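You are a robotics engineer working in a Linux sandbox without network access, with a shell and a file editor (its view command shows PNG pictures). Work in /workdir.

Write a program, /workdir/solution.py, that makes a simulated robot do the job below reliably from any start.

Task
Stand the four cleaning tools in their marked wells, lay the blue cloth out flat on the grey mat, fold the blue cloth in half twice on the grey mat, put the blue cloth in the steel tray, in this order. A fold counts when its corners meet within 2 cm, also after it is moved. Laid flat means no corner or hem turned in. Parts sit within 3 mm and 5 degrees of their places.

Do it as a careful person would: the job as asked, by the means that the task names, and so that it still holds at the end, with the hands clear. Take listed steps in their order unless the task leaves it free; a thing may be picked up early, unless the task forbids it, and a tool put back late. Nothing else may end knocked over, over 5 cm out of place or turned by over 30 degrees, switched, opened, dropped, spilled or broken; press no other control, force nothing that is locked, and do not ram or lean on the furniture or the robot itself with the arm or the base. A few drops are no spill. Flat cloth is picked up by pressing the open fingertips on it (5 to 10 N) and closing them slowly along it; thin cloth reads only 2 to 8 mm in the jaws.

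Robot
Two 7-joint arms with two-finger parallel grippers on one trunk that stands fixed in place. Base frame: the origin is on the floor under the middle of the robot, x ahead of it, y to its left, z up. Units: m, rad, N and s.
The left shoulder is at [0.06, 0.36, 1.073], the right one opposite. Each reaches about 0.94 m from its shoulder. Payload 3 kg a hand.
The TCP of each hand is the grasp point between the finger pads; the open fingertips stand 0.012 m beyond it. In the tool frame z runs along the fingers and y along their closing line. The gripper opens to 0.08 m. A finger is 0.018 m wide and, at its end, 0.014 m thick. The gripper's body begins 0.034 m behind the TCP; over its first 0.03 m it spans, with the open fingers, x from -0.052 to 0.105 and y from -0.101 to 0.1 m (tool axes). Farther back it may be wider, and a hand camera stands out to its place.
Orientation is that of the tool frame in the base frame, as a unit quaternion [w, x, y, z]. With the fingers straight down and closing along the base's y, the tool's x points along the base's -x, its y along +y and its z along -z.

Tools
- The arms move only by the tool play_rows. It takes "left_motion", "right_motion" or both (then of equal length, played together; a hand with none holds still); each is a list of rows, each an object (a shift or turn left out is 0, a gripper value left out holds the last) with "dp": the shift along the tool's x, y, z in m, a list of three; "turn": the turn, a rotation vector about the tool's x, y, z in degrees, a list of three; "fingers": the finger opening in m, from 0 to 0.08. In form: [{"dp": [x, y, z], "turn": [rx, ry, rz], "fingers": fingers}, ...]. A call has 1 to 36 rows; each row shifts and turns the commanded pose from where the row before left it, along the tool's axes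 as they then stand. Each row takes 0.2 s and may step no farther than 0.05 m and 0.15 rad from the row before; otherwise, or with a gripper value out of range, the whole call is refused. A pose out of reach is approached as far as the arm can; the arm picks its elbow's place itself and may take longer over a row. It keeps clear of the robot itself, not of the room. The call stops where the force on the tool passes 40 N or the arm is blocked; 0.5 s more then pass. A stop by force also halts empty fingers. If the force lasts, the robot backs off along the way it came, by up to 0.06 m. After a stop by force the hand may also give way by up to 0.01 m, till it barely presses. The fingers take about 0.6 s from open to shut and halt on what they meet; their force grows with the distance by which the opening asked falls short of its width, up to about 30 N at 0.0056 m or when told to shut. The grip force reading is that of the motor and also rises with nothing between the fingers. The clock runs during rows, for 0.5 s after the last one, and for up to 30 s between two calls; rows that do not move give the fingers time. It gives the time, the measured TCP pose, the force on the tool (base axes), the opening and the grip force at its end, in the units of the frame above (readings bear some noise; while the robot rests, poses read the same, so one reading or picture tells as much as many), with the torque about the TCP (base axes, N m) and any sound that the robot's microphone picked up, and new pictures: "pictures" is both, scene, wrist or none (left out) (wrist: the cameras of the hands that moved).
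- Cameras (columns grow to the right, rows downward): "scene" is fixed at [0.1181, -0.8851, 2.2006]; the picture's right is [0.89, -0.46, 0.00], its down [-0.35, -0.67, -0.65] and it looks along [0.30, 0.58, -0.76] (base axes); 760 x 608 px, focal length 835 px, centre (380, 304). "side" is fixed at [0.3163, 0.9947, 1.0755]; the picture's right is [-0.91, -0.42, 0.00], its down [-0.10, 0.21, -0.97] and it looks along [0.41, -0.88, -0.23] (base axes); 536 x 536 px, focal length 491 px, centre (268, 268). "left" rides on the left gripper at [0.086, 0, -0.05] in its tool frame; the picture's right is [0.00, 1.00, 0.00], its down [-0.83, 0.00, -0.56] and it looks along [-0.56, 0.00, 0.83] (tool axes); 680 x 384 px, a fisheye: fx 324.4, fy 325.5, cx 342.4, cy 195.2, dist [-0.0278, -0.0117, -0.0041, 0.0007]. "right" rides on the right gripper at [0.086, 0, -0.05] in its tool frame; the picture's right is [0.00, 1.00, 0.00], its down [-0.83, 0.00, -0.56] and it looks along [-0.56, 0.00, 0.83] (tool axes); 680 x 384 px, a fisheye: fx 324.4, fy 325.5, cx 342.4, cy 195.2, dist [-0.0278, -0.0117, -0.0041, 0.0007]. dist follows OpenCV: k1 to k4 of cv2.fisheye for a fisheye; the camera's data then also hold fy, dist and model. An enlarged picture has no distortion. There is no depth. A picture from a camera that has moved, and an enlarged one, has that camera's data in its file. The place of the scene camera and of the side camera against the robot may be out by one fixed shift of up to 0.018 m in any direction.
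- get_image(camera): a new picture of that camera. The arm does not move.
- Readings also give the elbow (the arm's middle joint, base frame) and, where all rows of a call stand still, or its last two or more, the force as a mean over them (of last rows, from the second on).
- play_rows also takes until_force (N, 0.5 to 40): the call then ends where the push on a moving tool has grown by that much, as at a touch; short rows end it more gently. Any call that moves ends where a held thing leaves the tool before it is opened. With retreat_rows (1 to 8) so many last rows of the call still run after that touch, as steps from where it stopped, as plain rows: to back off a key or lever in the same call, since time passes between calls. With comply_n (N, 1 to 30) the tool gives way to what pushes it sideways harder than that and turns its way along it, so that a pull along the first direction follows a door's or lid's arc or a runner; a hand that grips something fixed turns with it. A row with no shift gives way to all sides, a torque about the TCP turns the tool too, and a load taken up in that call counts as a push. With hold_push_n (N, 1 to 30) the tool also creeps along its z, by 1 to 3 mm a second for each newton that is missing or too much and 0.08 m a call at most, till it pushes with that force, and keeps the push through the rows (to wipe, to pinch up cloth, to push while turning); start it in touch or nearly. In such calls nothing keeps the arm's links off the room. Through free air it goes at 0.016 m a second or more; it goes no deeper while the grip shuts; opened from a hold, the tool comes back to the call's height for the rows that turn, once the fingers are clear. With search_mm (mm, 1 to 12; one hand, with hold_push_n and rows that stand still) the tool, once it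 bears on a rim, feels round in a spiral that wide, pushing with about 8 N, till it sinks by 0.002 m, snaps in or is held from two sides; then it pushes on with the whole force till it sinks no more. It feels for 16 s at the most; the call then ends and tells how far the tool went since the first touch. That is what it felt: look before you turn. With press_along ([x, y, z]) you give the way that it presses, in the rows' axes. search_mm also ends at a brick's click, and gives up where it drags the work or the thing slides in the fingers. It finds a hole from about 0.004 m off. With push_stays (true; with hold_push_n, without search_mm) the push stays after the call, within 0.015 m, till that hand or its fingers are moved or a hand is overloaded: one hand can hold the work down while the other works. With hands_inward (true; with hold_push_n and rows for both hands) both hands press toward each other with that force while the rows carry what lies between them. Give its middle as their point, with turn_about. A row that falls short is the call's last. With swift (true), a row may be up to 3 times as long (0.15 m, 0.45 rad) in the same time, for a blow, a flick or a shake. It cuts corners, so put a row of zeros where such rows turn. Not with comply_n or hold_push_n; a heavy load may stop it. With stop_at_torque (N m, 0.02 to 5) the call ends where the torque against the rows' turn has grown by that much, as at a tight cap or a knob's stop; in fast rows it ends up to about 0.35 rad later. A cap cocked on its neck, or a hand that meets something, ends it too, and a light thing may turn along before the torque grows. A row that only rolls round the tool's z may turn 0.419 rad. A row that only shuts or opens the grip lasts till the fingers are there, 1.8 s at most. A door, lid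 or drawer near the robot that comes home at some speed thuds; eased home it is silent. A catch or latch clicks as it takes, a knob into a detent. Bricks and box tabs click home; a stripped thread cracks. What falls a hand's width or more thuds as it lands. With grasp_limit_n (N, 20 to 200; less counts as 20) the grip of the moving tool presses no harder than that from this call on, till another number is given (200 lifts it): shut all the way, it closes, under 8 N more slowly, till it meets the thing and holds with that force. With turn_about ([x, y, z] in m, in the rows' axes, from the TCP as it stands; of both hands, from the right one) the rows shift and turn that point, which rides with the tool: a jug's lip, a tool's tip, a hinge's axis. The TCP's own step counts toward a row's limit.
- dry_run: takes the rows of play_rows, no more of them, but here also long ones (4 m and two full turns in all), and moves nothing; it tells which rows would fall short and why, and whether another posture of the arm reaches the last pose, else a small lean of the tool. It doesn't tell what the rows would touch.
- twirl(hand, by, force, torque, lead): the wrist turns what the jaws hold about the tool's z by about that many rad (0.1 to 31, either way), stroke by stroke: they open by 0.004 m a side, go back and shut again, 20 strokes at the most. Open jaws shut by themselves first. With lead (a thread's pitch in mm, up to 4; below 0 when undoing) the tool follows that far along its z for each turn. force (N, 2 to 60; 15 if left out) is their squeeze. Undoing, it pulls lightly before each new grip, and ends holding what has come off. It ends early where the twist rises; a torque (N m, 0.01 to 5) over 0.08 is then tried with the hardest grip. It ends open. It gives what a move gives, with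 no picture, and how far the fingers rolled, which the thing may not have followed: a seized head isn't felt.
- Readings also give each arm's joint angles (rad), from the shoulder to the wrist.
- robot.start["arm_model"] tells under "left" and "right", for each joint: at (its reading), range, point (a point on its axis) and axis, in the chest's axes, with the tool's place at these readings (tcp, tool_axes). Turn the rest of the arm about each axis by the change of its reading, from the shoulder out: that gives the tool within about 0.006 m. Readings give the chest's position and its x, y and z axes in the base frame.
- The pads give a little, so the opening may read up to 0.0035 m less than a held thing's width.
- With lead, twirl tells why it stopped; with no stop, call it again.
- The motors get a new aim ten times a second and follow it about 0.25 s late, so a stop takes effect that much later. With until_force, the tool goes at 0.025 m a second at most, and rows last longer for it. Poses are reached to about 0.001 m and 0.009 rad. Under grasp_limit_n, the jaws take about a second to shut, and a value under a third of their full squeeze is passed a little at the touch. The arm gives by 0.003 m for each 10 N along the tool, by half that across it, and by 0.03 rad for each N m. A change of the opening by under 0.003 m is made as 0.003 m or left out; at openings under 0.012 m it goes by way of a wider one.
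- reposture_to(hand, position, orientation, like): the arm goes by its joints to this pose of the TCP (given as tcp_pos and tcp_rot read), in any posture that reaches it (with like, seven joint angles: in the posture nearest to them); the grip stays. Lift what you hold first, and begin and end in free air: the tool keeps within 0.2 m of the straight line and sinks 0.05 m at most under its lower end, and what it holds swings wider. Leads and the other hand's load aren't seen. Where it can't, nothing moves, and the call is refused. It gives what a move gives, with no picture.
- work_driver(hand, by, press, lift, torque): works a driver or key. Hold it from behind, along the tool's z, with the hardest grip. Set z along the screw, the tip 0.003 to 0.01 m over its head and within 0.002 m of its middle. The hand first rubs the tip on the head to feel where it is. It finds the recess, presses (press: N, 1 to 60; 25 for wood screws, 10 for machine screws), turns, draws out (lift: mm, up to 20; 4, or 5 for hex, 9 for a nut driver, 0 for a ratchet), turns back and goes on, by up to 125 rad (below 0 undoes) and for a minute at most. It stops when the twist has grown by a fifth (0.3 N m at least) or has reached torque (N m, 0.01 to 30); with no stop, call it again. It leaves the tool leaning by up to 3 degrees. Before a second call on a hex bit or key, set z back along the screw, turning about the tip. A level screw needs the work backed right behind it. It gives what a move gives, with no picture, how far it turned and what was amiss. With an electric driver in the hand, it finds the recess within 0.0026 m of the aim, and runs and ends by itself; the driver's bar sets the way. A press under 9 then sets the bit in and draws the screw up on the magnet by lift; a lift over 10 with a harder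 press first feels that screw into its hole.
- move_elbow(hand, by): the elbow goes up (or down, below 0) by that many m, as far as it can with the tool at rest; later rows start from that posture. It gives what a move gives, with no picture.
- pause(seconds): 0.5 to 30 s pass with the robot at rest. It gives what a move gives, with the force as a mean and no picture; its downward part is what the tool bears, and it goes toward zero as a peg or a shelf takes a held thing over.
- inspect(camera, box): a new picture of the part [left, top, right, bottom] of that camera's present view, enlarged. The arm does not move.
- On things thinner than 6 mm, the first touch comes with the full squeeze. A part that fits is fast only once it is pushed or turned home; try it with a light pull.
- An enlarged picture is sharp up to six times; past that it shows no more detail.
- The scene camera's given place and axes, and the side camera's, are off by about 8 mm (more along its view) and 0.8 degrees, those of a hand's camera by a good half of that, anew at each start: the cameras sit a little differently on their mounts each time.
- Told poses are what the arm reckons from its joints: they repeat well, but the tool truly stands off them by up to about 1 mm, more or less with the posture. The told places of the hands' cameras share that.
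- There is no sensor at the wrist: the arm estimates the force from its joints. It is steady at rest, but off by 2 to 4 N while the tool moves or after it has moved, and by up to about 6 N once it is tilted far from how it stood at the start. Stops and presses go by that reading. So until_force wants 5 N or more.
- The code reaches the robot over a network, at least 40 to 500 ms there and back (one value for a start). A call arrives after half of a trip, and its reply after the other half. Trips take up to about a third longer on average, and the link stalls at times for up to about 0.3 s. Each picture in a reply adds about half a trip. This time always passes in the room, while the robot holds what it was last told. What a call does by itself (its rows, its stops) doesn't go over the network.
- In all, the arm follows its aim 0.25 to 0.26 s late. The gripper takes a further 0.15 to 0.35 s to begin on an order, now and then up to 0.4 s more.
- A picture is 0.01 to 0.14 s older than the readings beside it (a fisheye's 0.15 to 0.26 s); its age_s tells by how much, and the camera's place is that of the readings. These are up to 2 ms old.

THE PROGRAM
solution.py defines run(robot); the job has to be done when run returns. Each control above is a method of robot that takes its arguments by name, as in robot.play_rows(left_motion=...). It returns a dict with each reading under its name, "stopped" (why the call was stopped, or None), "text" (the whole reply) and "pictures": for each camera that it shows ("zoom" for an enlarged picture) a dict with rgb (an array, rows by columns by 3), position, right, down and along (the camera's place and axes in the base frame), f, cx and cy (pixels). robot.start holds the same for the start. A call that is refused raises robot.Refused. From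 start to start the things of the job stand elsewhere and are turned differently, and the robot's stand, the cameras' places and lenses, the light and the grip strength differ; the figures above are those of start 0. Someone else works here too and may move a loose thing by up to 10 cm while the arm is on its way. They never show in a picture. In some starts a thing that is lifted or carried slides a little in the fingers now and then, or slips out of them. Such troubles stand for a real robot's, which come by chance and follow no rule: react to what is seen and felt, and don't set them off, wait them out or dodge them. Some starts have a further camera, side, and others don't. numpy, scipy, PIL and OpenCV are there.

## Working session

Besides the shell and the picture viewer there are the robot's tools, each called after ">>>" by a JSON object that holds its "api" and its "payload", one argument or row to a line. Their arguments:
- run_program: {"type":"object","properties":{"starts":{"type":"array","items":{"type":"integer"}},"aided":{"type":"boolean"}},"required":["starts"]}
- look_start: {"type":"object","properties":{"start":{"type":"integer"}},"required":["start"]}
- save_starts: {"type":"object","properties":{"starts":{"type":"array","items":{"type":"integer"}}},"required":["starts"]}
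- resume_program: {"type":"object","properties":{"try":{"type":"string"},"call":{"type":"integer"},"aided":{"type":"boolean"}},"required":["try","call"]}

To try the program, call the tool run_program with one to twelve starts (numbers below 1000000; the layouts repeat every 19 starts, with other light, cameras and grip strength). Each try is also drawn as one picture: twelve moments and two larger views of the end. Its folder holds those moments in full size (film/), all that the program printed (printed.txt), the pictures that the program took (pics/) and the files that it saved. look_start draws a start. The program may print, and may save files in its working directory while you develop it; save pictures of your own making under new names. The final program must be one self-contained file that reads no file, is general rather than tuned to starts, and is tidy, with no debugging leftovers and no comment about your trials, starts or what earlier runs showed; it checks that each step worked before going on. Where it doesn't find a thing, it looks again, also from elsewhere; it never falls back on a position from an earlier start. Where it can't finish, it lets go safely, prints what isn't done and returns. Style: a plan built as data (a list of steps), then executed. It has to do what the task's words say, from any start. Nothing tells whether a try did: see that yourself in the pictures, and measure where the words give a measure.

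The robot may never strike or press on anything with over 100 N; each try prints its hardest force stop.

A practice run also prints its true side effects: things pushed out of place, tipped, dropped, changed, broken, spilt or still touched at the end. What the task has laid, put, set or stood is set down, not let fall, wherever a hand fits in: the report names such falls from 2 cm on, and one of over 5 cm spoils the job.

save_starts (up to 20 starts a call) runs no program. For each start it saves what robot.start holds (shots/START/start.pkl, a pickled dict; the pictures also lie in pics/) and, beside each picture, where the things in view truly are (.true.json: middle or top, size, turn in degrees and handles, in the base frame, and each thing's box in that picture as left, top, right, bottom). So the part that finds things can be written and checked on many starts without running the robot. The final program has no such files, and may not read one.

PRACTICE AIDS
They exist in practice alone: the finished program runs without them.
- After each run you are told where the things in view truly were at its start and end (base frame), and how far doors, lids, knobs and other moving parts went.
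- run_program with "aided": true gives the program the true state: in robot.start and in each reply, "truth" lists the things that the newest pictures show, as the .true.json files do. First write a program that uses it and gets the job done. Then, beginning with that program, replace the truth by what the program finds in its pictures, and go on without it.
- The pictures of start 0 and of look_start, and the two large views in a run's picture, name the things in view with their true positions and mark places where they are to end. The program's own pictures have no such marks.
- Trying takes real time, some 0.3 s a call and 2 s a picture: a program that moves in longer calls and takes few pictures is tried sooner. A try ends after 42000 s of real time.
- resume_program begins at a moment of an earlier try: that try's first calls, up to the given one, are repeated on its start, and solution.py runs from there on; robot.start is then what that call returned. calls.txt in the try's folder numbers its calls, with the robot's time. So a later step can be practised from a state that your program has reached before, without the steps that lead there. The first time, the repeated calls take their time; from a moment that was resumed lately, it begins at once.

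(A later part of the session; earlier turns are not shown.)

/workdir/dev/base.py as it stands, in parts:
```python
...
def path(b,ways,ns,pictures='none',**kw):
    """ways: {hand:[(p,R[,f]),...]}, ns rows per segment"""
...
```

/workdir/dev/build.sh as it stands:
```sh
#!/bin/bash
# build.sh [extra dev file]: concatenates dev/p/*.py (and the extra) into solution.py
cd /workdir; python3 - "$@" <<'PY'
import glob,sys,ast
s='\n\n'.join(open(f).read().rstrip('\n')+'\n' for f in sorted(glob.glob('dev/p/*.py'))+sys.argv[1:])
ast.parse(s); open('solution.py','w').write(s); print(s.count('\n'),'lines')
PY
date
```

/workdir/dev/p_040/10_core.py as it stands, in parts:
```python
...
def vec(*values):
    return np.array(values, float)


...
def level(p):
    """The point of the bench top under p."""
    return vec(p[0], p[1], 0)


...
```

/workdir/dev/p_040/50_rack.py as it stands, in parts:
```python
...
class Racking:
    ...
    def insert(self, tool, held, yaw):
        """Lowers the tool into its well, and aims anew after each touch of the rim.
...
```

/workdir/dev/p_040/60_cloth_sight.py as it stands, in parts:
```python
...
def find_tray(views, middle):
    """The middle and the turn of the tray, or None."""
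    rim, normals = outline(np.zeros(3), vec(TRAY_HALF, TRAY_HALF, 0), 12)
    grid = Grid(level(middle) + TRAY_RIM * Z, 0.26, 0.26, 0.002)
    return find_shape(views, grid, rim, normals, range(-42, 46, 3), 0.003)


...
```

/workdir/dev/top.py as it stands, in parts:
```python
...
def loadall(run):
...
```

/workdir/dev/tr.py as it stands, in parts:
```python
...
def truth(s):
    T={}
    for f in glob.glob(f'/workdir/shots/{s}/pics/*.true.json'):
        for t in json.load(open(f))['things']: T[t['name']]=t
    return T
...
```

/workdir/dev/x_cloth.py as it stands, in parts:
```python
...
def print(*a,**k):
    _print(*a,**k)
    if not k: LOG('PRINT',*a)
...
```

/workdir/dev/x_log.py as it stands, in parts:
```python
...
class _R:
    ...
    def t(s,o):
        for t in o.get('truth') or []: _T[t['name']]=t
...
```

```bash
cd /workdir; cat dev/x_log.py dev/x_cloth.py dev/n.py dev/top.py dev/smoke.py; ls runs | tail -30
```

```text
import pickle,traceback,functools
np.set_printoptions(precision=4,suppress=True,linewidth=200)
_L=open('log.txt','w'); _A=[]; _V=[]; _N=[0]
def LOG(*a): print(f"[{_N[0]} {_A[0].reply['time_s']:.0f}s]" if _A else '',*a,file=_L,flush=True)
def _f(x):
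    if isinstance(x,Tool): return x.name
    if isinstance(x,Pose): return f'P({x.at} y{x.yaw:.0f} t{x.tilt[:2].round(1)})'
    if isinstance(x,Stance): return f'S({x.foot} {np.round(x.axis,3)})' if x.foot.ndim==1 else 'Ss'
    if isinstance(x,View): return f'V{x.n}'
    if isinstance(x,(tuple,list)): return '('+', '.join(_f(y) for y in x[:6])+')'
    if isinstance(x,dict): return '{'+', '.join(f'{_f(k)}:{_f(y)}' for k,y in x.items())+'}'
    if isinstance(x,(float,np.floating)): return f'{x:.4f}'
    if isinstance(x,np.ndarray): return str(x) if x.size<9 else 'arr'
    if isinstance(x,(str,int,bool,np.bool_)) or x is None: return str(x)
    return '.'
def TRUTH(name):
    return _T.get(name)
_T={}
class _R:
    def __init__(s,r): s.r=r; s.start=r.start; s.Refused=r.Refused; s.t(r.start)
    def t(s,o):
        for t in o.get('truth') or []: _T[t['name']]=t
    def __getattr__(s,n):
        f=getattr(s.r,n)
        def g(**k):
            _N[0]+=1; o=f(**k); s.t(o)
            if o.get('stopped'): LOG('   STOP',o['stopped'][:110])
            for l in o['text'].split('\n'):
                if 'sound' in l.lower() or 'short' in l or 'reach' in l or 'heard' in l: LOG('   TEXT',l[:200])
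            return o
        return g
def watch(owner,*names):
    for n in names:
        f=owner[n] if isinstance(owner,dict) else getattr(owner,n)
        def mk(f,n):
            @functools.wraps(f)
            def g(*a,**k):
                try: r=f(*a,**k)
                except Trouble as e: LOG(n,_f(a),'TROUBLE',e); raise
                x=''
                for t in a:
                    if isinstance(t,Tool) and TRUTH(t.name): x=f" | true {TRUTH(t.name)['centre']} tilt {TRUTH(t.name).get('tilt')}"
                LOG(n,_f([y for y in a if _f(y)!='.']),'->',_f(r),x); return r
            return g
        if isinstance(owner,dict): owner[n]=mk(f,n)
        else: setattr(owner,n,mk(f,n))
_vi=View.__init__
def _vinit(s,arms,hand,picture):
    _vi(s,arms,hand,picture); s.n=_N[0]
    _V.append(dict(n=s.n,hand=hand,pic={k:v for k,v in picture.items() if k!='rgb'},axes=s.tool_axes,at=arms.pose(hand).at,yaw=arms.pose(hand).yaw,mount=dict(arms.mount),grey=dict(arms.grey),bench=arms.bench_height,opening=arms.opening(hand),truth=dict(_T)))
View.__init__=_vinit
_ai=Arms.__init__
def _ainit(s,robot): _ai(s,_R(robot)); _A.append(s)
Arms.__init__=_ainit
def guarded(f,*a):
    try: f(*a)
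    except Exception as e: LOG(traceback.format_exc()); print('EXC',repr(e))
    pickle.dump(_V,open('views.pkl','wb'))
def TC():
    t=TRUTH('blue cloth'); return np.array(t['own_corners'])-[0,0,0.74] if t else np.zeros((4,3))
def mm(x): return np.round(np.array(x)*1e3,1).tolist()
def gap(C,pairs): return mm([np.linalg.norm(C[a]-C[b]) for a,b in pairs])
_f0=_f
def _f(x):
    if isinstance(x,Outline): return f'O(mid {x.middle[:2]} turn {bearing(x.ahead):.1f} size {mm(x.size)} area {x.area/CLOTH**2:.3f} whole {x.whole})'
    return _f0(x)
def _note(s,*v):
    C=TC(); LOG('NOTE',_f(v),'| true',mm(C)); _S.append((v[0],_N[0],C,s.scene.cloth.rim.astype('f4'),s.scene.mat,[x for x in v[1:] if not isinstance(x,Outline)])); pickle.dump(_S,open('notes.pkl','wb'))
_S=[]
Folding.note=Stowing.note=_note
_fc=find_cloth
def find_cloth(v,*a):
    r=_fc(v,*a); C=TC()
    LOG('find_cloth',_f(v),_f(r),'| true corners to rim',mm([r.inside(c) for c in C]) if r else None,'sides',gap(C,[(0,1),(1,2),(2,3),(3,0)]),'diag',gap(C,[(0,2),(1,3)]),'z',mm(C[:,2])); return r
_nh=Outline.near_hem
def _near(s):
    e,n=_nh(s); C=TC(); LOG('   hem',mm([min((c-e[h] for c in C),key=np.linalg.norm) for h in HANDS])); return e,n
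Outline.near_hem=_near
_p=ClothHands.pinch
def _pinch(s,g,*a,**k):
    _p(s,g,*a,**k); LOG('   pinched',[(s.arms.opening(h),round(s.arms.pose(h).at[2],4)) for h in g])
ClothHands.pinch=_pinch
watch(globals(),'find_tray','find_right_edge')
watch(Stowing,'clamp_corner')
_mp=make_plan
def make_plan(robot):
    P=_mp(robot)
    for st in P:
        def mk(st,f):
            def g(): LOG('=====',st.goal); return f()
            return g
        st.action=mk(st,st.action)
    return [st for st in P if not any(k in st.goal for k in SKIP)]
SKIP=[]
_print=print
def print(*a,**k):
    _print(*a,**k)
    if not k: LOG('PRINT',*a)
_run=run
def run(robot):
    guarded(_run,robot); C=TC()
    if C.any(): print('END gap',max(gap(C,itertools.combinations(range(4),2))))
import pickle,sys,glob,numpy as np,itertools
np.set_printoptions(precision=1,suppress=True,linewidth=220)
for d in sorted(sum([glob.glob(f'runs/{r}_start*') for r in sys.argv[1].split(',')],[])):
    try: S=pickle.load(open(d+'/notes.pkl','rb'))
    except Exception as e: print(d,'none'); continue
    print(d, 'mat',S[0][4][:2].round(3).tolist())
    for kind,n,C,rim,mat,x in S:
        if len(sys.argv)>2 and kind not in sys.argv[2].split(','): continue
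        R=(C-mat)[:,:2]*1e3
        if kind=='flat':
            print(f'  {kind:8}{n:4}',R.round(0).astype(int).tolist(),'z',(C[:,2]*1e3).round(0).tolist(),x)
        elif kind in('half','edge'):
            print(f'  {kind:8}{n:4}',R.round(0).astype(int).tolist(),'C0-C1',R[0]-R[1],'C3-C2',R[3]-R[2])
        elif kind=='corner': pass
        else:
            g=max(np.linalg.norm(C[a]-C[b]) for a,b in itertools.combinations(range(4),2))*1e3
            print(f'  {kind:8}{n:4} C1',R[1].round(0),'C0',R[0]-R[1],'C2',R[2]-R[1],'C3',R[3]-R[1],'z',C[:,2]*1e3,f'gap {g:.1f}')
from off import *
def top(views,mid,r=0.19,step=0.0006):
    g=Grid(level(mid)+0.003*Z,r,r,step)
    im=np.dstack([np.nan_to_num(from_above(views,g,lambda c,k=k:c[...,k])) for k in range(3)])
    return (im*150)[::-1,::-1]
def loadall(run):
    import json,os
    out={}; files=[]
    for f in sorted(glob.glob(f'/workdir/runs/{run}/pics/*.json')):
        if f.endswith('.true.json'): continue
        j=json.load(open(f)); files.append([f[:-5]+'.png',np.r_[j['position'],j['along'],j['f']/1000]])
    for d in pickle.load(open(f'/workdir/runs/{run}/views.pkl','rb')):
        key=np.r_[d['pic']['position'],d['pic']['along'],d['pic']['f']/1000]
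        c=[f for f in files if abs(f[1]-key).max()<1e-5]
        if not c or not os.path.exists(c[0][0]): continue
        files=[f for f in files if f is not c[0]]
        a=Arms(FR({})); a.mount=d['mount']; a.grey=d['grey']; a.bench_height=d['bench']
        v=mkview(a,d['hand'],{**d['pic'],'rgb':cv2.imread(c[0][0])[...,::-1]},d['axes']); v.pose=Pose.of(d['at'],d['axes'],d['yaw']); v.truth=d['truth']; v.n=d['n']; v.file=c[0][0]; out.setdefault(d['n'],[]).append(v)
    return out
def mat_of(run): return pickle.load(open(f'/workdir/runs/{run}/notes.pkl','rb'))[0][4]
"""runs solution.py against a kinematic dummy that draws a flat scene"""
import pickle,os,sys,numpy as np,cv2
from scipy.spatial.transform import Rotation as Rot
os.makedirs('/tmp/smoke',exist_ok=True); os.chdir('/tmp/smoke')
G={}; exec(compile(open('/workdir/solution.py').read(),'solution.py','exec'),G)
S=pickle.load(open('/workdir/shots/0/start.pkl','rb')); m=np.array([.718,.165,0])
def sq(c,a,b,t=0):
    R=Rot.from_rotvec([0,0,t],degrees=True).as_matrix(); return [m+c+R@np.array([i*a,j*b,0]) for i,j in((1,1),(1,-1),(-1,-1),(-1,1))]
V=lambda x,y:np.array([x,y,0.])
SH={'lay':sq(V(-.1,-.33),.08,.135),'flat':sq(V(-.025,-.026),.137,.137),'half':sq(V(-.1,-.026),.071,.137),'packet':sq(V(-.1,-.095),.071,.071),
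    'edge':sq(V(-.085,-.535-.036+.098),.071,.071,33),'tray':sq(V(.145,-.325),.071,.071)}
class Rb:
    class Refused(Exception): pass
    def __init__(s):
        s.start=dict(S); s.o=dict(S); s.state='lay'; s.t=0; s.n=0
    def pic(s,h):
        w,x,y,z=s.o[h+'_tcp_rot']; R=Rot.from_quat([x,y,z,w]).as_matrix(); p=dict(S['pictures'][h])
        p.update(position=s.o[h+'_tcp_pos']+R@[.086,0,-.05],right=R@[0,1,0],down=R@[-.829,0,-.559],along=R@[-.559,0,.829])
        a=G['Arms'].__new__(G['Arms']); a.mount={h:np.zeros(6)}; a.bench_height=.74; v=G['View'].__new__(G['View']); v.arms,v.hand,v.picture,v.tool_axes=a,h,p,R
        im=np.zeros((384,680,3),np.uint8); im[:]=(150,120,70)
        P=v.points(np.dstack(np.meshgrid(np.arange(680.),np.arange(384.))),0.002); up=v.rays(np.dstack(np.meshgrid(np.arange(680.),np.arange(384.))))[...,2]>0
        def fill(q,c):
            k=~up
            for i in range(4): e=q[(i+1)%4]-q[i]; d=P-q[i]; k=k&(e[0]*d[...,1]-e[1]*d[...,0]<0)
            im[k]=c
        fill(sq(V(.1,0),.33,.535),(60,60,62)); fill(sq(V(0,0),.18,.175),(140,140,140)); fill(sq(V(.145,-.325),.112,.112),(170,150,110)); fill(SH[s.state],(60,100,185))
        p['rgb']=im; return p
    def play_rows(s,pictures='none',**k):
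        s.n+=1; o=s.o=dict(s.o); hs=[h for h in('left','right') if h+'_motion' in k]
        assert len({len(k[h+'_motion']) for h in hs})==1
        for h in hs:
            w,x,y,z=o[h+'_tcp_rot']; R=Rot.from_quat([x,y,z,w]); p=np.array(o[h+'_tcp_pos']); assert 0<len(k[h+'_motion'])<=36
            for r in k[h+'_motion']:
                dp=np.array(r.get('dp',[0,0,0])); tn=np.array(r.get('turn',[0,0,0])); assert np.linalg.norm(dp)<=.05 and np.linalg.norm(tn)<=8.59,r
                p=p+R.apply(dp); R=R*Rot.from_rotvec(tn,degrees=True)
                if 'fingers' in r: assert 0<=r['fingers']<=.08; o[h+'_opening']=max(.002,r['fingers'])
            x,y,z,w=R.as_quat(); o[h+'_tcp_rot']=np.array([w,x,y,z]); o[h+'_tcp_pos']=p; o[h+'_force']=np.array([0,0,k.get('hold_push_n',0)])
        o['time_s']+=.5+.2*len(k[hs[0]+'_motion']); o['stopped']=None; o['text']=''
        o['pictures']={h:s.pic(h) for h in hs} if pictures!='none' else {}
        return o
R=Rb()
def sv(arms,scene):
    scene.mat=m; scene.leaflet=np.array([[2.,2,2]])
    for t,x in zip(G['TOOLS'],(.1075,.0335,-.034,-.0955)): scene.wells[t]=m+V(x,.23); scene.stances[t]=G['Stance'](m+[x,.23,.006],np.array([0,0,1.]))
G['survey']=sv
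def after(c,n,st):
    f=getattr(G[c],n)
    def g(s,*a): r=f(s,*a); R.state=st if c!='Folding' or n!='draw_over_mat' else {'lay':'flat','flat':'half'}[R.state]; return r
    setattr(G[c],n,g)
after('Folding','draw_over_mat',0); after('Folding','fold_second','packet'); after('Stowing','slide_to_edge','edge'); after('Stowing','put_in_tray','tray')
if len(sys.argv)>1: G['run']=G.get('_run',G['run']); np.seterr(all='raise')
G['run'](R); print(R.n,'calls',round(R.o['time_s']),'s')
if os.path.exists('log.txt') and 'Traceback' in open('log.txt').read(): print(open('log.txt').read()[-1200:])
042_start46
042_start49
043_start44
043_start45
043_start46
043_start49
044_start46
044_start49
044_start50
044_start51
044_start52
044_start53
044_start54
044_start55
044_start56
044_start68
045_start49
046_start49
047_start49
048_start49
049_start49
050_start106
050_start49
050_start68
050_start87
051_start106
051_start49
051_start68
051_start87
052_start49
```

```bash
cd /workdir/dev; cat off.py; cat > /tmp/tt.py <<'E'
import sys; sys.path.insert(0,'/workdir/dev')
from top import *
import glob,os,time
for d in sorted(glob.glob('/workdir/runs/040_start*')+glob.glob('/workdir/runs/044_start*')):
    run=os.path.basename(d)
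    try: V=loadall(run)
    except Exception as e: print(run,'x',e); continue
    if not V: print(run,'no views'); continue
    v=V[max(V)][0]; t=v.truth['steel tray']; c=np.array(t.get('centre') or t.get('top'))
    t0=time.time(); r=find_tray([v],level(c)+vec(.02,-.02,0))
    print(run, None if r is None else (np.round((r[0]-c)[:2]*1e3,1), r[1], t.get('turn_deg',t.get('turn'))), round(time.time()-t0,1))
E
cd /workdir; dev/build.sh; cd dev; python3 /tmp/tt.py
```

```text
import glob,pickle,sys,numpy as np,cv2
np.set_printoptions(precision=4,suppress=True,linewidth=170)
for _f in sorted(glob.glob('/workdir/dev/p/*.py')): exec(compile(open(_f).read(),_f,'exec'))
class FR:
    def __init__(s,start): s.start=start
def mkview(a,hand,pic,axes):
    v=View.__new__(View); v.arms,v.hand,v.picture,v.tool_axes=a,hand,pic,axes; v.rgb=np.asarray(pic['rgb'],np.float32); return v
def load029(s):
    out,truth=pickle.load(open(f'/workdir/runs/029_start{s}/views.pkl','rb'))
    a=Arms(FR({})); return a,[mkview(a,h,p,ax) for t,h,p,ax,tx,j in out],{t['name']:t for t in truth},out
def show(ims,cols=3,path='/workdir/dev/o.jpg'):
    ims=[np.clip(i,0,255).astype(np.uint8) for i in ims]; ims=[i if i.ndim==3 else np.dstack([i]*3) for i in ims]
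    h=max(i.shape[0] for i in ims); w=max(i.shape[1] for i in ims); R=(len(ims)+cols-1)//cols
    o=np.zeros((R*(h+2),cols*(w+2),3),np.uint8)
    for k,i in enumerate(ims): o[k//cols*(h+2):k//cols*(h+2)+i.shape[0],k%cols*(w+2):k%cols*(w+2)+i.shape[1]]=i
    cv2.imwrite(path,o[...,::-1],[1,88])
S029=[1,4,5,6,9,12,15,18]
def cal029(s):
    a,V,T,out=load029(s); m=find_mat(V[:1])
    m=calibrate(a,'left',[v for v in V[1:] if v.hand=='left'],m,0.03); calibrate(a,'right',[v for v in V[1:] if v.hand=='right'],m,0.0007)
    return a,V,T,m
def loadrun(run):
    """views of a logged run, by call number"""
    import json,os
    out={}; files=[]
    for f in sorted(glob.glob(f'/workdir/runs/{run}/pics/*.json')):
        if f.endswith('.true.json'): continue
        j=json.load(open(f)); files.append([f[:-5]+'.png',np.r_[j['position'],j['along'],j['f']/1000]])
    for d in pickle.load(open(f'/workdir/runs/{run}/views.pkl','rb')):
        key=np.r_[d['pic']['position'],d['pic']['along'],d['pic']['f']/1000]
        c=[f for f in files if abs(f[1]-key).max()<1e-5]
        if not c or not os.path.exists(c[0][0]): continue
        files=[f for f in files if f is not c[0]]
        a=Arms(FR({})); a.mount=d['mount']; a.grey=d['grey']; a.bench_height=d['bench']
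        v=mkview(a,d['hand'],{**d['pic'],'rgb':cv2.imread(c[0][0])[...,::-1]},d['axes']); v.pose=Pose.of(d['at'],d['axes'],d['yaw']); v.truth=d['truth']; v.opening=d['opening']; v.n=d['n']; v.file=c[0][0]; out[d['n']]=v
    return out
1633 lines
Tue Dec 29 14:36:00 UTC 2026
040_start38 (array([0., 2.]), 0, None) 1.2
040_start39 (array([-2.,  0.]), 0, None) 0.9
040_start40 (array([0., 0.]), 0, None) 0.9
040_start41 (array([0., 0.]), 0, None) 0.9
040_start42 (array([0., 0.]), 0, None) 1.0
040_start43 (array([0., 2.]), 0, None) 1.0
040_start44 (array([-2.,  0.]), 0, None) 0.9
040_start45 (array([2., 2.]), 0, None) 0.9
040_start46 None 0.9
040_start47 (array([0., 0.]), 0, None) 0.8
040_start48 (array([ 0., -2.]), 0, None) 1.1
040_start49 (array([0., 0.]), 0, None) 1.1
044_start46 (array([0., 0.]), 0, None) 1.1
044_start49 (array([0., 0.]), 0, None) 1.1
044_start50 (array([0., 0.]), 0, None) 1.1
044_start51 (array([0., 0.]), 0, None) 1.1
044_start52 (array([0., 2.]), 0, None) 1.0
044_start53 (array([0., 0.]), 0, None) 1.0
044_start54 (array([0., 0.]), 0, None) 0.9
044_start55 (array([0., 0.]), 0, None) 1.0
044_start56 (array([0., 2.]), 0, None) 0.9
044_start68 (array([0., 0.]), 0, None) 0.9
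```

```bash
cd /workdir; cat dev/p/30_tools.py dev/p/40_survey.py
```

```text
# ---------------------------------------------------------------------------- finding tools and wells

@dataclass(frozen=True)
class Paint:
    """A colour by its hue, and by its ranges of saturation and brightness (the mat's is 1)."""
    hue: float
    leeway: float
    saturation: tuple
    light: tuple

    @property
    def weight(self):
        """How much it tells: white is found in many other places."""
        return 1.0 if self.saturation[0] else 0.35

    def likeness(self, colours):
        light = brightness(colours) + 1e-6
        red, green, blue = np.moveaxis(colours, -1, 0) / (3 * light)
        a, b = red - (green + blue) / 2, 0.866 * (green - blue)
        off = wrap(np.degrees(np.arctan2(b, a)) - self.hue) / self.leeway
        saturation = np.hypot(a, b)
        paler = (saturation - saturation.clip(*self.saturation)) / (0.012 + 0.12 * self.saturation[0])
        darker = np.log(light / light.clip(*self.light)) / 0.14
        return np.exp(-np.square(off * off) - paler * paler - darker * darker)


RED = Paint(3, 10, (0.28, 1), (0.18, 1.1))
BROWN = Paint(23, 11, (0.2, 1), (0.12, 0.8))
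YELLOW = Paint(56, 18, (0.17, 1), (0.28, 1.5))
GREEN = Paint(131, 14, (0.18, 1), (0.22, 1.1))
MINT = Paint(130, 42, (0.04, 0.1), (0.55, 1.7))
WHITE = Paint(0, 999, (0, 0.055), (0.62, 2.5))


@dataclass(frozen=True)
class Tool:
    """A round tool, as bands from its foot up: (top height, lower radius, upper radius, paint)."""
    name: str
    grip: float         # the height at which the fingers take it
    bands: tuple

    @property
    def length(self):
        return self.bands[-1][0]

    @property
    def foot_radius(self):
        return self.bands[0][1]

    @property
    def opening(self):
        """How far the fingers open to pass down on both sides of it."""
        return 2 * self.radius_above(self.grip - FINGERTIP) + 0.016

    @property
    def mark(self):
        """The most colourful of its paints."""
        return max((band[3] for band in self.bands if band[3]), key=lambda paint: paint.saturation)

    def slices(self, step):
        """(height, radius, slope of the wall, paint) all along the tool."""
        bottom = 0
        for top, lower, upper, paint in self.bands:
            count, slope = int((top - bottom) / step) + 1, (upper - lower) / (top - bottom)
            for rise in (top - bottom) * (np.arange(count) + 0.5) / count:
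                yield bottom + rise, lower + slope * rise, slope, paint
            bottom = top

    def rings(self):
        """(height, radius, paint, 1 if the paint lies above and else -1) where the colour changes."""
        yield 0.0013, self.foot_radius, self.bands[0][3], 1
        for (height, *_, below), (_, radius, _, above) in zip(self.bands, self.bands[1:]):
            if above is not below:
                yield (height, radius, below, -1) if above in (None, WHITE) else (height, radius, above, 1)

    def radius_above(self, height):
        return max(radius for at, radius, *_ in self.slices(0.002) if at > height)

    def radius_near(self, height):
        return max(radius for at, radius, *_ in self.slices(0.002) if abs(at - height) < 0.016)

    def surface(self, stance):
        """Points all over the tool, for keeping clear of it."""
        first = unit(np.cross(stance.axis, vec(0.3, 0.9, 0.3)))
        around = turned(np.outer(range(0, 360, 60), stance.axis)) @ first
        circles = [part[:2] for part in self.slices(0.008)] + [(self.length, self.bands[-1][2])]
        return np.concatenate([stance.foot + height * stance.axis + radius * around for height, radius in circles])


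TOOLS = (
    Tool("dust blower", 0.0925, (
        (0.020, 0.019, 0.019, RED), (0.027, 0.019, 0.0215, RED), (0.034, 0.0215, 0.023, RED),
        (0.043, 0.023, 0.0237, RED), (0.052, 0.0237, 0.023, RED), (0.061, 0.023, 0.0205, RED),
        (0.070, 0.0205, 0.0157, RED), (0.078, 0.0157, 0.007, RED), (0.115, 0.0057, 0.002, None))),
    Tool("dropper bottle", 0.077, (
        (0.0245, 0.015, 0.015, BROWN), (0.0507, 0.0153, 0.0153, WHITE), (0.057, 0.015, 0.015, BROWN),
        (0.0653, 0.015, 0.009, BROWN), (0.078, 0.009, 0.009, WHITE), (0.090, 0.009, 0.003, WHITE))),
    Tool("swab tube", 0.090, (
        (0.0357, 0.011, 0.011, WHITE), (0.0606, 0.0113, 0.0113, MINT), (0.086, 0.011, 0.011, WHITE),
        (0.098, 0.012, 0.012, GREEN))),
    Tool("lens brush", 0.0725, (
        (0.064, 0.008, 0.008, YELLOW), (0.077, 0.0054, 0.0054, None), (0.092, 0.005, 0.0075, None),
        (0.103, 0.0075, 0.004, None))),
)
WELL_RIM = 0.024
WELL_FLOOR = 0.006
WELL_ROOM = 0.003       # from a tool's foot to the middle of its well's wall
WHOLE = (0, 1)          # the range of heights on a tool that takes in all of it


@dataclass(frozen=True)
class Stance:
    """Where a tool's foot is and which way its top points; or many such guesses."""
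    foot: np.ndarray
    axis: np.ndarray

    def __getitem__(self, index):
        return Stance(self.foot[index], self.axis[index])

    @property
    def upright(self):
        return self.axis[2] > 0.97

    def at(self, height):
        return self.foot + height * self.axis

    @staticmethod
    def all_of(feet, axes):
        feet, axes = np.broadcast_arrays(feet, axes)
        return Stance(feet.reshape(-1, 3), axes.reshape(-1, 3))

    def shifted(self, reach, step):
        return Stance.all_of(Grid(self.foot, reach, reach, step).points, self.axis)

    def in_hand(self, pose):
        return Stance((self.foot - pose.at) @ pose.axes, self.axis @ pose.axes)

    def in_room(self, pose):
        return Stance(pose.at + self.foot @ pose.axes.T, self.axis @ pose.axes.T)

    def seen_from(self, view):
        """Unit vectors across the tool: toward the camera and sideways."""
        side = unit(np.cross(self.axis, view.camera()[0] - self.foot))
        return np.cross(side, self.axis), side


def paint_match(view, tool, guesses, heights=WHOLE):
    """How well the tool's paints show on each guess and not beside it; nan if out of sight."""
    front, side = guesses.seen_from(view)
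    scores, in_sight = {}, []
    for height, radius, _, paint in tool.slices(0.0095):
        if paint and heights[0] <= height < heights[1]:
            middle = guesses.at(height)
            points = np.stack([middle + radius * (0.87 * front + k * 0.5 * side) for k in (-1, 1)]
                              + [middle + k * (1.2 * radius + 0.005) * side for k in (-1, 1)], 1)
            like = paint.likeness(view.colours(points))
            scores.setdefault(paint, []).append(like[:, :2].mean(1) * (1 - 0.6 * paint.weight * like[:, 2:].mean(1)))
            in_sight.append(view.shows(middle))
    score = np.average([np.log(np.mean(part, 0) + 0.05) for part in scores.values()], 0,
                       [paint.weight for paint in scores])
    return np.where(np.all(in_sight, 0), np.exp(score), np.nan)


def edge_match(view, tool, guesses, heights=WHOLE, sides=(-1, 1)):
    """How sharply the tool's paints end at each guess's outline and rings."""
    camera, (front, side) = view.camera()[0], guesses.seen_from(view)
    distance, above = (((camera - guesses.foot) * way).sum(1, keepdims=True) for way in (front, guesses.axis))
    edges = []      # (height, offset from the axis, direction into the paint, paint)
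    for height, radius, slope, paint in tool.slices(0.007):
        forward = ((radius + slope * (above - height)) / distance).clip(-1, 1)
        for k in sides if paint else ():
            outward = forward * front + k * np.sqrt(1 - forward ** 2) * side
            edges.append((height, radius * outward, unit(slope * guesses.axis - outward), paint))
    for height, radius, paint, way in tool.rings():
        for angle in np.radians(np.linspace(-55, 55, 11)):
            outward = np.cos(angle) * front + np.sin(angle) * side
            along = np.cross(guesses.axis, outward)
            inward = way * unit(np.cross(camera - guesses.at(height) - radius * outward, along))
            edges.append((height, radius * outward, inward, paint))
    edges = [edge for edge in edges if heights[0] <= edge[0] < heights[1]]
    points = np.stack([guesses.at(height) + out for height, out, *_ in edges], 1)
    inward = np.stack([edge[2] for edge in edges], 1) * np.linalg.norm(camera - points, axis=-1, keepdims=True)
    deep, inner, outer = (view.colours(points + angle * inward) for angle in (0.009, 0.0025, -0.0025))
    like = np.stack([edge[3].likeness(deep[:, k]) for k, edge in enumerate(edges)], 1)
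    change = np.linalg.norm(outer - deep, axis=-1) - np.linalg.norm(inner - deep, axis=-1)
    return ((0.2 + like) * np.tanh(change / 0.3) * view.shows(points)).mean(1)


def match(view, tool, guesses, heights=WHOLE):
    return np.nan_to_num(paint_match(view, tool, guesses, heights)) + edge_match(view, tool, guesses, heights)


def best_match(views, tool, guesses, heights=WHOLE):
    """The guess whose paints fit best, and how well; the worst of three or more views is excused."""
    scores = np.sort([paint_match(view, tool, guesses, heights) for view in views], 0)
    count = np.isfinite(scores).sum(0)
    scores[0, count > 2] = np.nan
    score = np.nansum(scores, 0) / np.maximum(count - (count > 2), min(2, len(views)))
    return guesses[np.argmax(score)], score.max()


def fit_level(views, tool, stance, heights=WHOLE, reach=0.004):
    """Shifts a stance a little, without raising or turning it, onto the tool's outline."""
    for reach, step in ((reach, 0.0006), (0.0009, 0.00015)):
        guesses = stance.shifted(reach, step)
        stance = guesses[np.argmax(sum(match(view, tool, guesses, heights) for view in views))]
    return stance


def fit_freely(views, tool, stance):
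    """Moves both ends of a stance onto the tool, in smaller and smaller steps."""
    chance = np.random.default_rng(0)
    for spread in np.geomspace(0.006, 0.0004, 14):
        ends = np.array([stance.foot, stance.foot + tool.length * stance.axis])
        ends = ends + spread * (chance.normal(size=(400, 1, 3)) + chance.normal(size=(400, 2, 3))) / 2
        guesses = Stance(ends[:, 0], unit(ends[:, 1] - ends[:, 0]))
        stance = guesses[np.argmax(sum(match(view, tool, guesses) for view in views))]
    return stance


def fit_held(view, tool, pose, held):
    """The stance in the hand of a tool that may have slid or swung between the fingers.
    It is taken to be unchanged unless another stance fits clearly better."""
    height = -held.foot @ held.axis
    pivot, best, scores = held.foot + height * held.axis, np.zeros(3), []
    for steps, counts in (((0.0005, 0.4, 0.0005), (2, 2, 3)), ((0.001, 0.7, 0.0007), (18, 20, 2)),
                          ((0.0003, 0.15, 0.0002), (4, 5, 4))):
        changes = best + steps * np.array(list(itertools.product(*(range(-n, n + 1) for n in counts))))
        slide, swing, aside = changes.T[..., None]
        axes = turned(swing * Y) @ held.axis
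        guesses = Stance(pivot + aside * Y - (height + slide) * axes, axes)
        score = edge_match(view, tool, guesses.in_room(pose), (0, tool.grip - 0.003), sides=())
        best = changes[np.argmax(score)]
        scores.append(score.max())
    return Stance(guesses.foot[np.argmax(score)] - best[2] * Y, axes[np.argmax(score)]) \
        if scores[-1] > 1.2 * scores[0] else held


def right_way_round(views, tool, stance):
    """Where the paints look alike from both ends, the bare part tells which is the top."""
    bare = [height for height, *_, paint in tool.slices(0.004) if not paint]

    def merit(guess):
        middles = guess.foot + np.outer(bare, guess.axis)
        changes = [[0]]
        for view in views:
            side = 0.011 * guess.seen_from(view)[1]
            around = view.colours(middles + np.array([side, -side, 0.045 * guess.axis])[:, None])
            changes.append(np.linalg.norm(around - view.colours(middles), axis=-1).min(0)[view.shows(middles)])
        return 2 * np.concatenate(changes).clip(0, 0.4).mean() + outline_score(views, tool, guess)

    if not bare:
        return stance
    return max(stance, fit_freely(views, tool, Stance(stance.at(bare[0]), -stance.axis)), key=merit)


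def outline_score(views, tool, stance):
    return np.mean([edge_match(view, tool, stance[None])[0] for view in views])


def fallen_guesses(views, tool, grid):
    """Sets of stances near where the tool's colour shows: first lying, then propped up."""
    shown = np.mean([tool.mark.likeness(view.colours(grid.points + 0.012 * Z)) * view.shows(grid.points)
                     for view in views], 0)
    nearby = grid.points[cv2.dilate(shown, np.ones((25, 25))) > min(0.3, 0.9 * shown.max())]
    for slope in np.radians([0, 20, -20]):
        axes = np.array([np.cos(slope) * heading(angle) + np.sin(slope) * Z for angle in range(0, 360, 12)])
        height = tool.radius_above(0) * np.cos(slope) + tool.length / 2 * abs(np.sin(slope))
        middles = nearby[::len(nearby) // 2000 + 1, None] + height * Z
        yield Stance.all_of(middles - tool.length / 2 * axes, axes)


def find_tool(views, tool, grid):
    """A tool's stance, upright or fallen, and how well it shows: 1 at the least for a true find."""
    found, colour_fit = (None, 0), 0
    for tries, guesses in enumerate(itertools.chain([Stance.all_of(grid.points, Z)],
                                                    fallen_guesses(views, tool, grid))):
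        stance, score = best_match(views, tool, guesses)
        if score > max(0.3, colour_fit - 0.3):
            clear = [view for view in views if paint_match(view, tool, stance[None])[0] > 0.25]
            stance = (fit_freely if tries else fit_level)(clear, tool, stance)
            if stance.axis[2] < 0.5:
                stance = right_way_round(clear, tool, stance)
            score = max(score, best_match(views, tool, stance[None])[1])
            merit = score + outline_score(clear, tool, stance) - 0.04 * tries
            if merit > found[1] and min(stance.foot[2], stance.at(tool.length)[2]) > -0.008:
                found, colour_fit = (stance, merit), score
        if found[1] > 1.55:
            break
    return found


def find_well(views, tool, centre, reach, step, half=np.zeros(3)):
    """The middle of the light rim that suits a tool's foot, and how clearly it shows.
    Given a direction, only the half of the rim on that side is used."""
    radius = tool.foot_radius + WELL_ROOM
    size = radius + 0.005
    grid = Grid(level(centre) + WELL_RIM * Z, reach[0] + size, reach[1] + size, step)
    around = Grid(np.zeros(3), size, size, step).points
    ring = np.linalg.norm(around, axis=-1) - radius
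    parts = [np.exp(-((ring - offset) / 0.0008) ** 2) * (around @ half >= 0) for offset in (0, -0.003, 0.003)]
    light = np.nan_to_num(np.log(mosaic(views, grid, brightness).clip(0.3, 1.25)))
    rim, inside, outside = (cv2.filter2D(light, -1, part / part.sum()) for part in parts)
    score = rim - 0.5 * (inside + outside) - 0.2 * abs(inside - outside)
    score[(abs(grid.points - centre)[..., :2] > reach).any(-1)] = -1
    return level(grid.best(score)), score.max()
# ---------------------------------------------------------------------------- the survey

OVERVIEWS = (Pose(vec(0.5, 0.18, 0.41), 0), Pose(vec(0.4, 0.1, 0.45), 0), Pose(vec(0.6, 0.25, 0.41), 0))
MAT_VIEWS = {   # from the middle of the mat
    "left": (Pose(vec(0, 0.14, 0.28), -175).leant(25, 0), Pose(vec(-0.03, 0.2, 0.26), -90).leant(20, 90),
             Pose(vec(-0.06, 0.2, 0.2), -10).leant(20, 170), Pose(vec(-0.1, 0.1, 0.26), 0),
             Pose(vec(-0.04, 0.16, 0.26), 80)),
    "right": (Pose(vec(0, -0.1, 0.28), 190).leant(25, 20), Pose(vec(-0.08, -0.16, 0.24), 90).leant(20, -90),
              Pose(vec(-0.1, -0.06, 0.24), -40), Pose(vec(-0.14, -0.14, 0.26), 0)),
}
PARKED = {"left": Pose(vec(-0.2, 0.3, 0.28), -45), "right": Pose(vec(-0.15, -0.42, 0.28), 45)}


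@dataclass
class Scene:
    """What is known of the bench."""
    mat: np.ndarray = None
    leaflet: np.ndarray = None
    wells: dict = field(default_factory=dict)
    stances: dict = field(default_factory=dict)
    cloth: "Outline" = None
    tray: tuple = None          # its middle and its turn
    edge: float = None          # the y of the bench's right edge

    def obstacles(self, but=None):
        rims = [well + (tool.foot_radius + 0.0045) * heading(angle) + height * Z
                for tool, well in self.wells.items() for angle in range(0, 360, 30) for height in (0.01, WELL_RIM)]
        tools = [tool.surface(stance) for tool, stance in self.stances.items() if tool is not but]
        return np.concatenate([self.leaflet, rims, *tools])


def look_round(arms, hand, mat, poses):
    return [view for pose in poses for view in arms.look_from({hand: pose.moved(mat)})]


def survey(arms, scene):
    """Finds the mat, sets the left camera right by it, and finds the wells and the leaflet."""
    arms.rise(HANDS, 0.36)
    arms.move({"right": Pose(vec(0.4, -0.36, 0.38), 0)})
    for pose in OVERVIEWS:
        mat = find_mat(arms.look_from({"left": pose}))
        if mat is not None:
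            break
    else:
        raise Trouble("the mat is not to be seen")
    views = look_round(arms, "left", mat, MAT_VIEWS["left"])
    scene.mat = calibrate(arms, "left", views, mat, 0.03)
    scene.leaflet = find_leaflet(views, scene.mat)
    for tool in TOOLS:
        scene.wells[tool], clearness = find_well(views, tool, scene.mat + 0.26 * Y, (0.18, 0.07), 0.0005)
        if clearness < 0.15:
            raise Trouble(f"the well of the {tool.name} is not to be seen")


def park(arms, scene, hands):
    arms.rise(hands, 0.16)
    arms.move({hand: PARKED[hand].moved(scene.mat) for hand in hands}, 0.048)


def set_right_camera(arms, scene):
    park(arms, scene, ["left"])
    calibrate(arms, "right", look_round(arms, "right", scene.mat, MAT_VIEWS["right"][::-1]), scene.mat, 0.0007)
```

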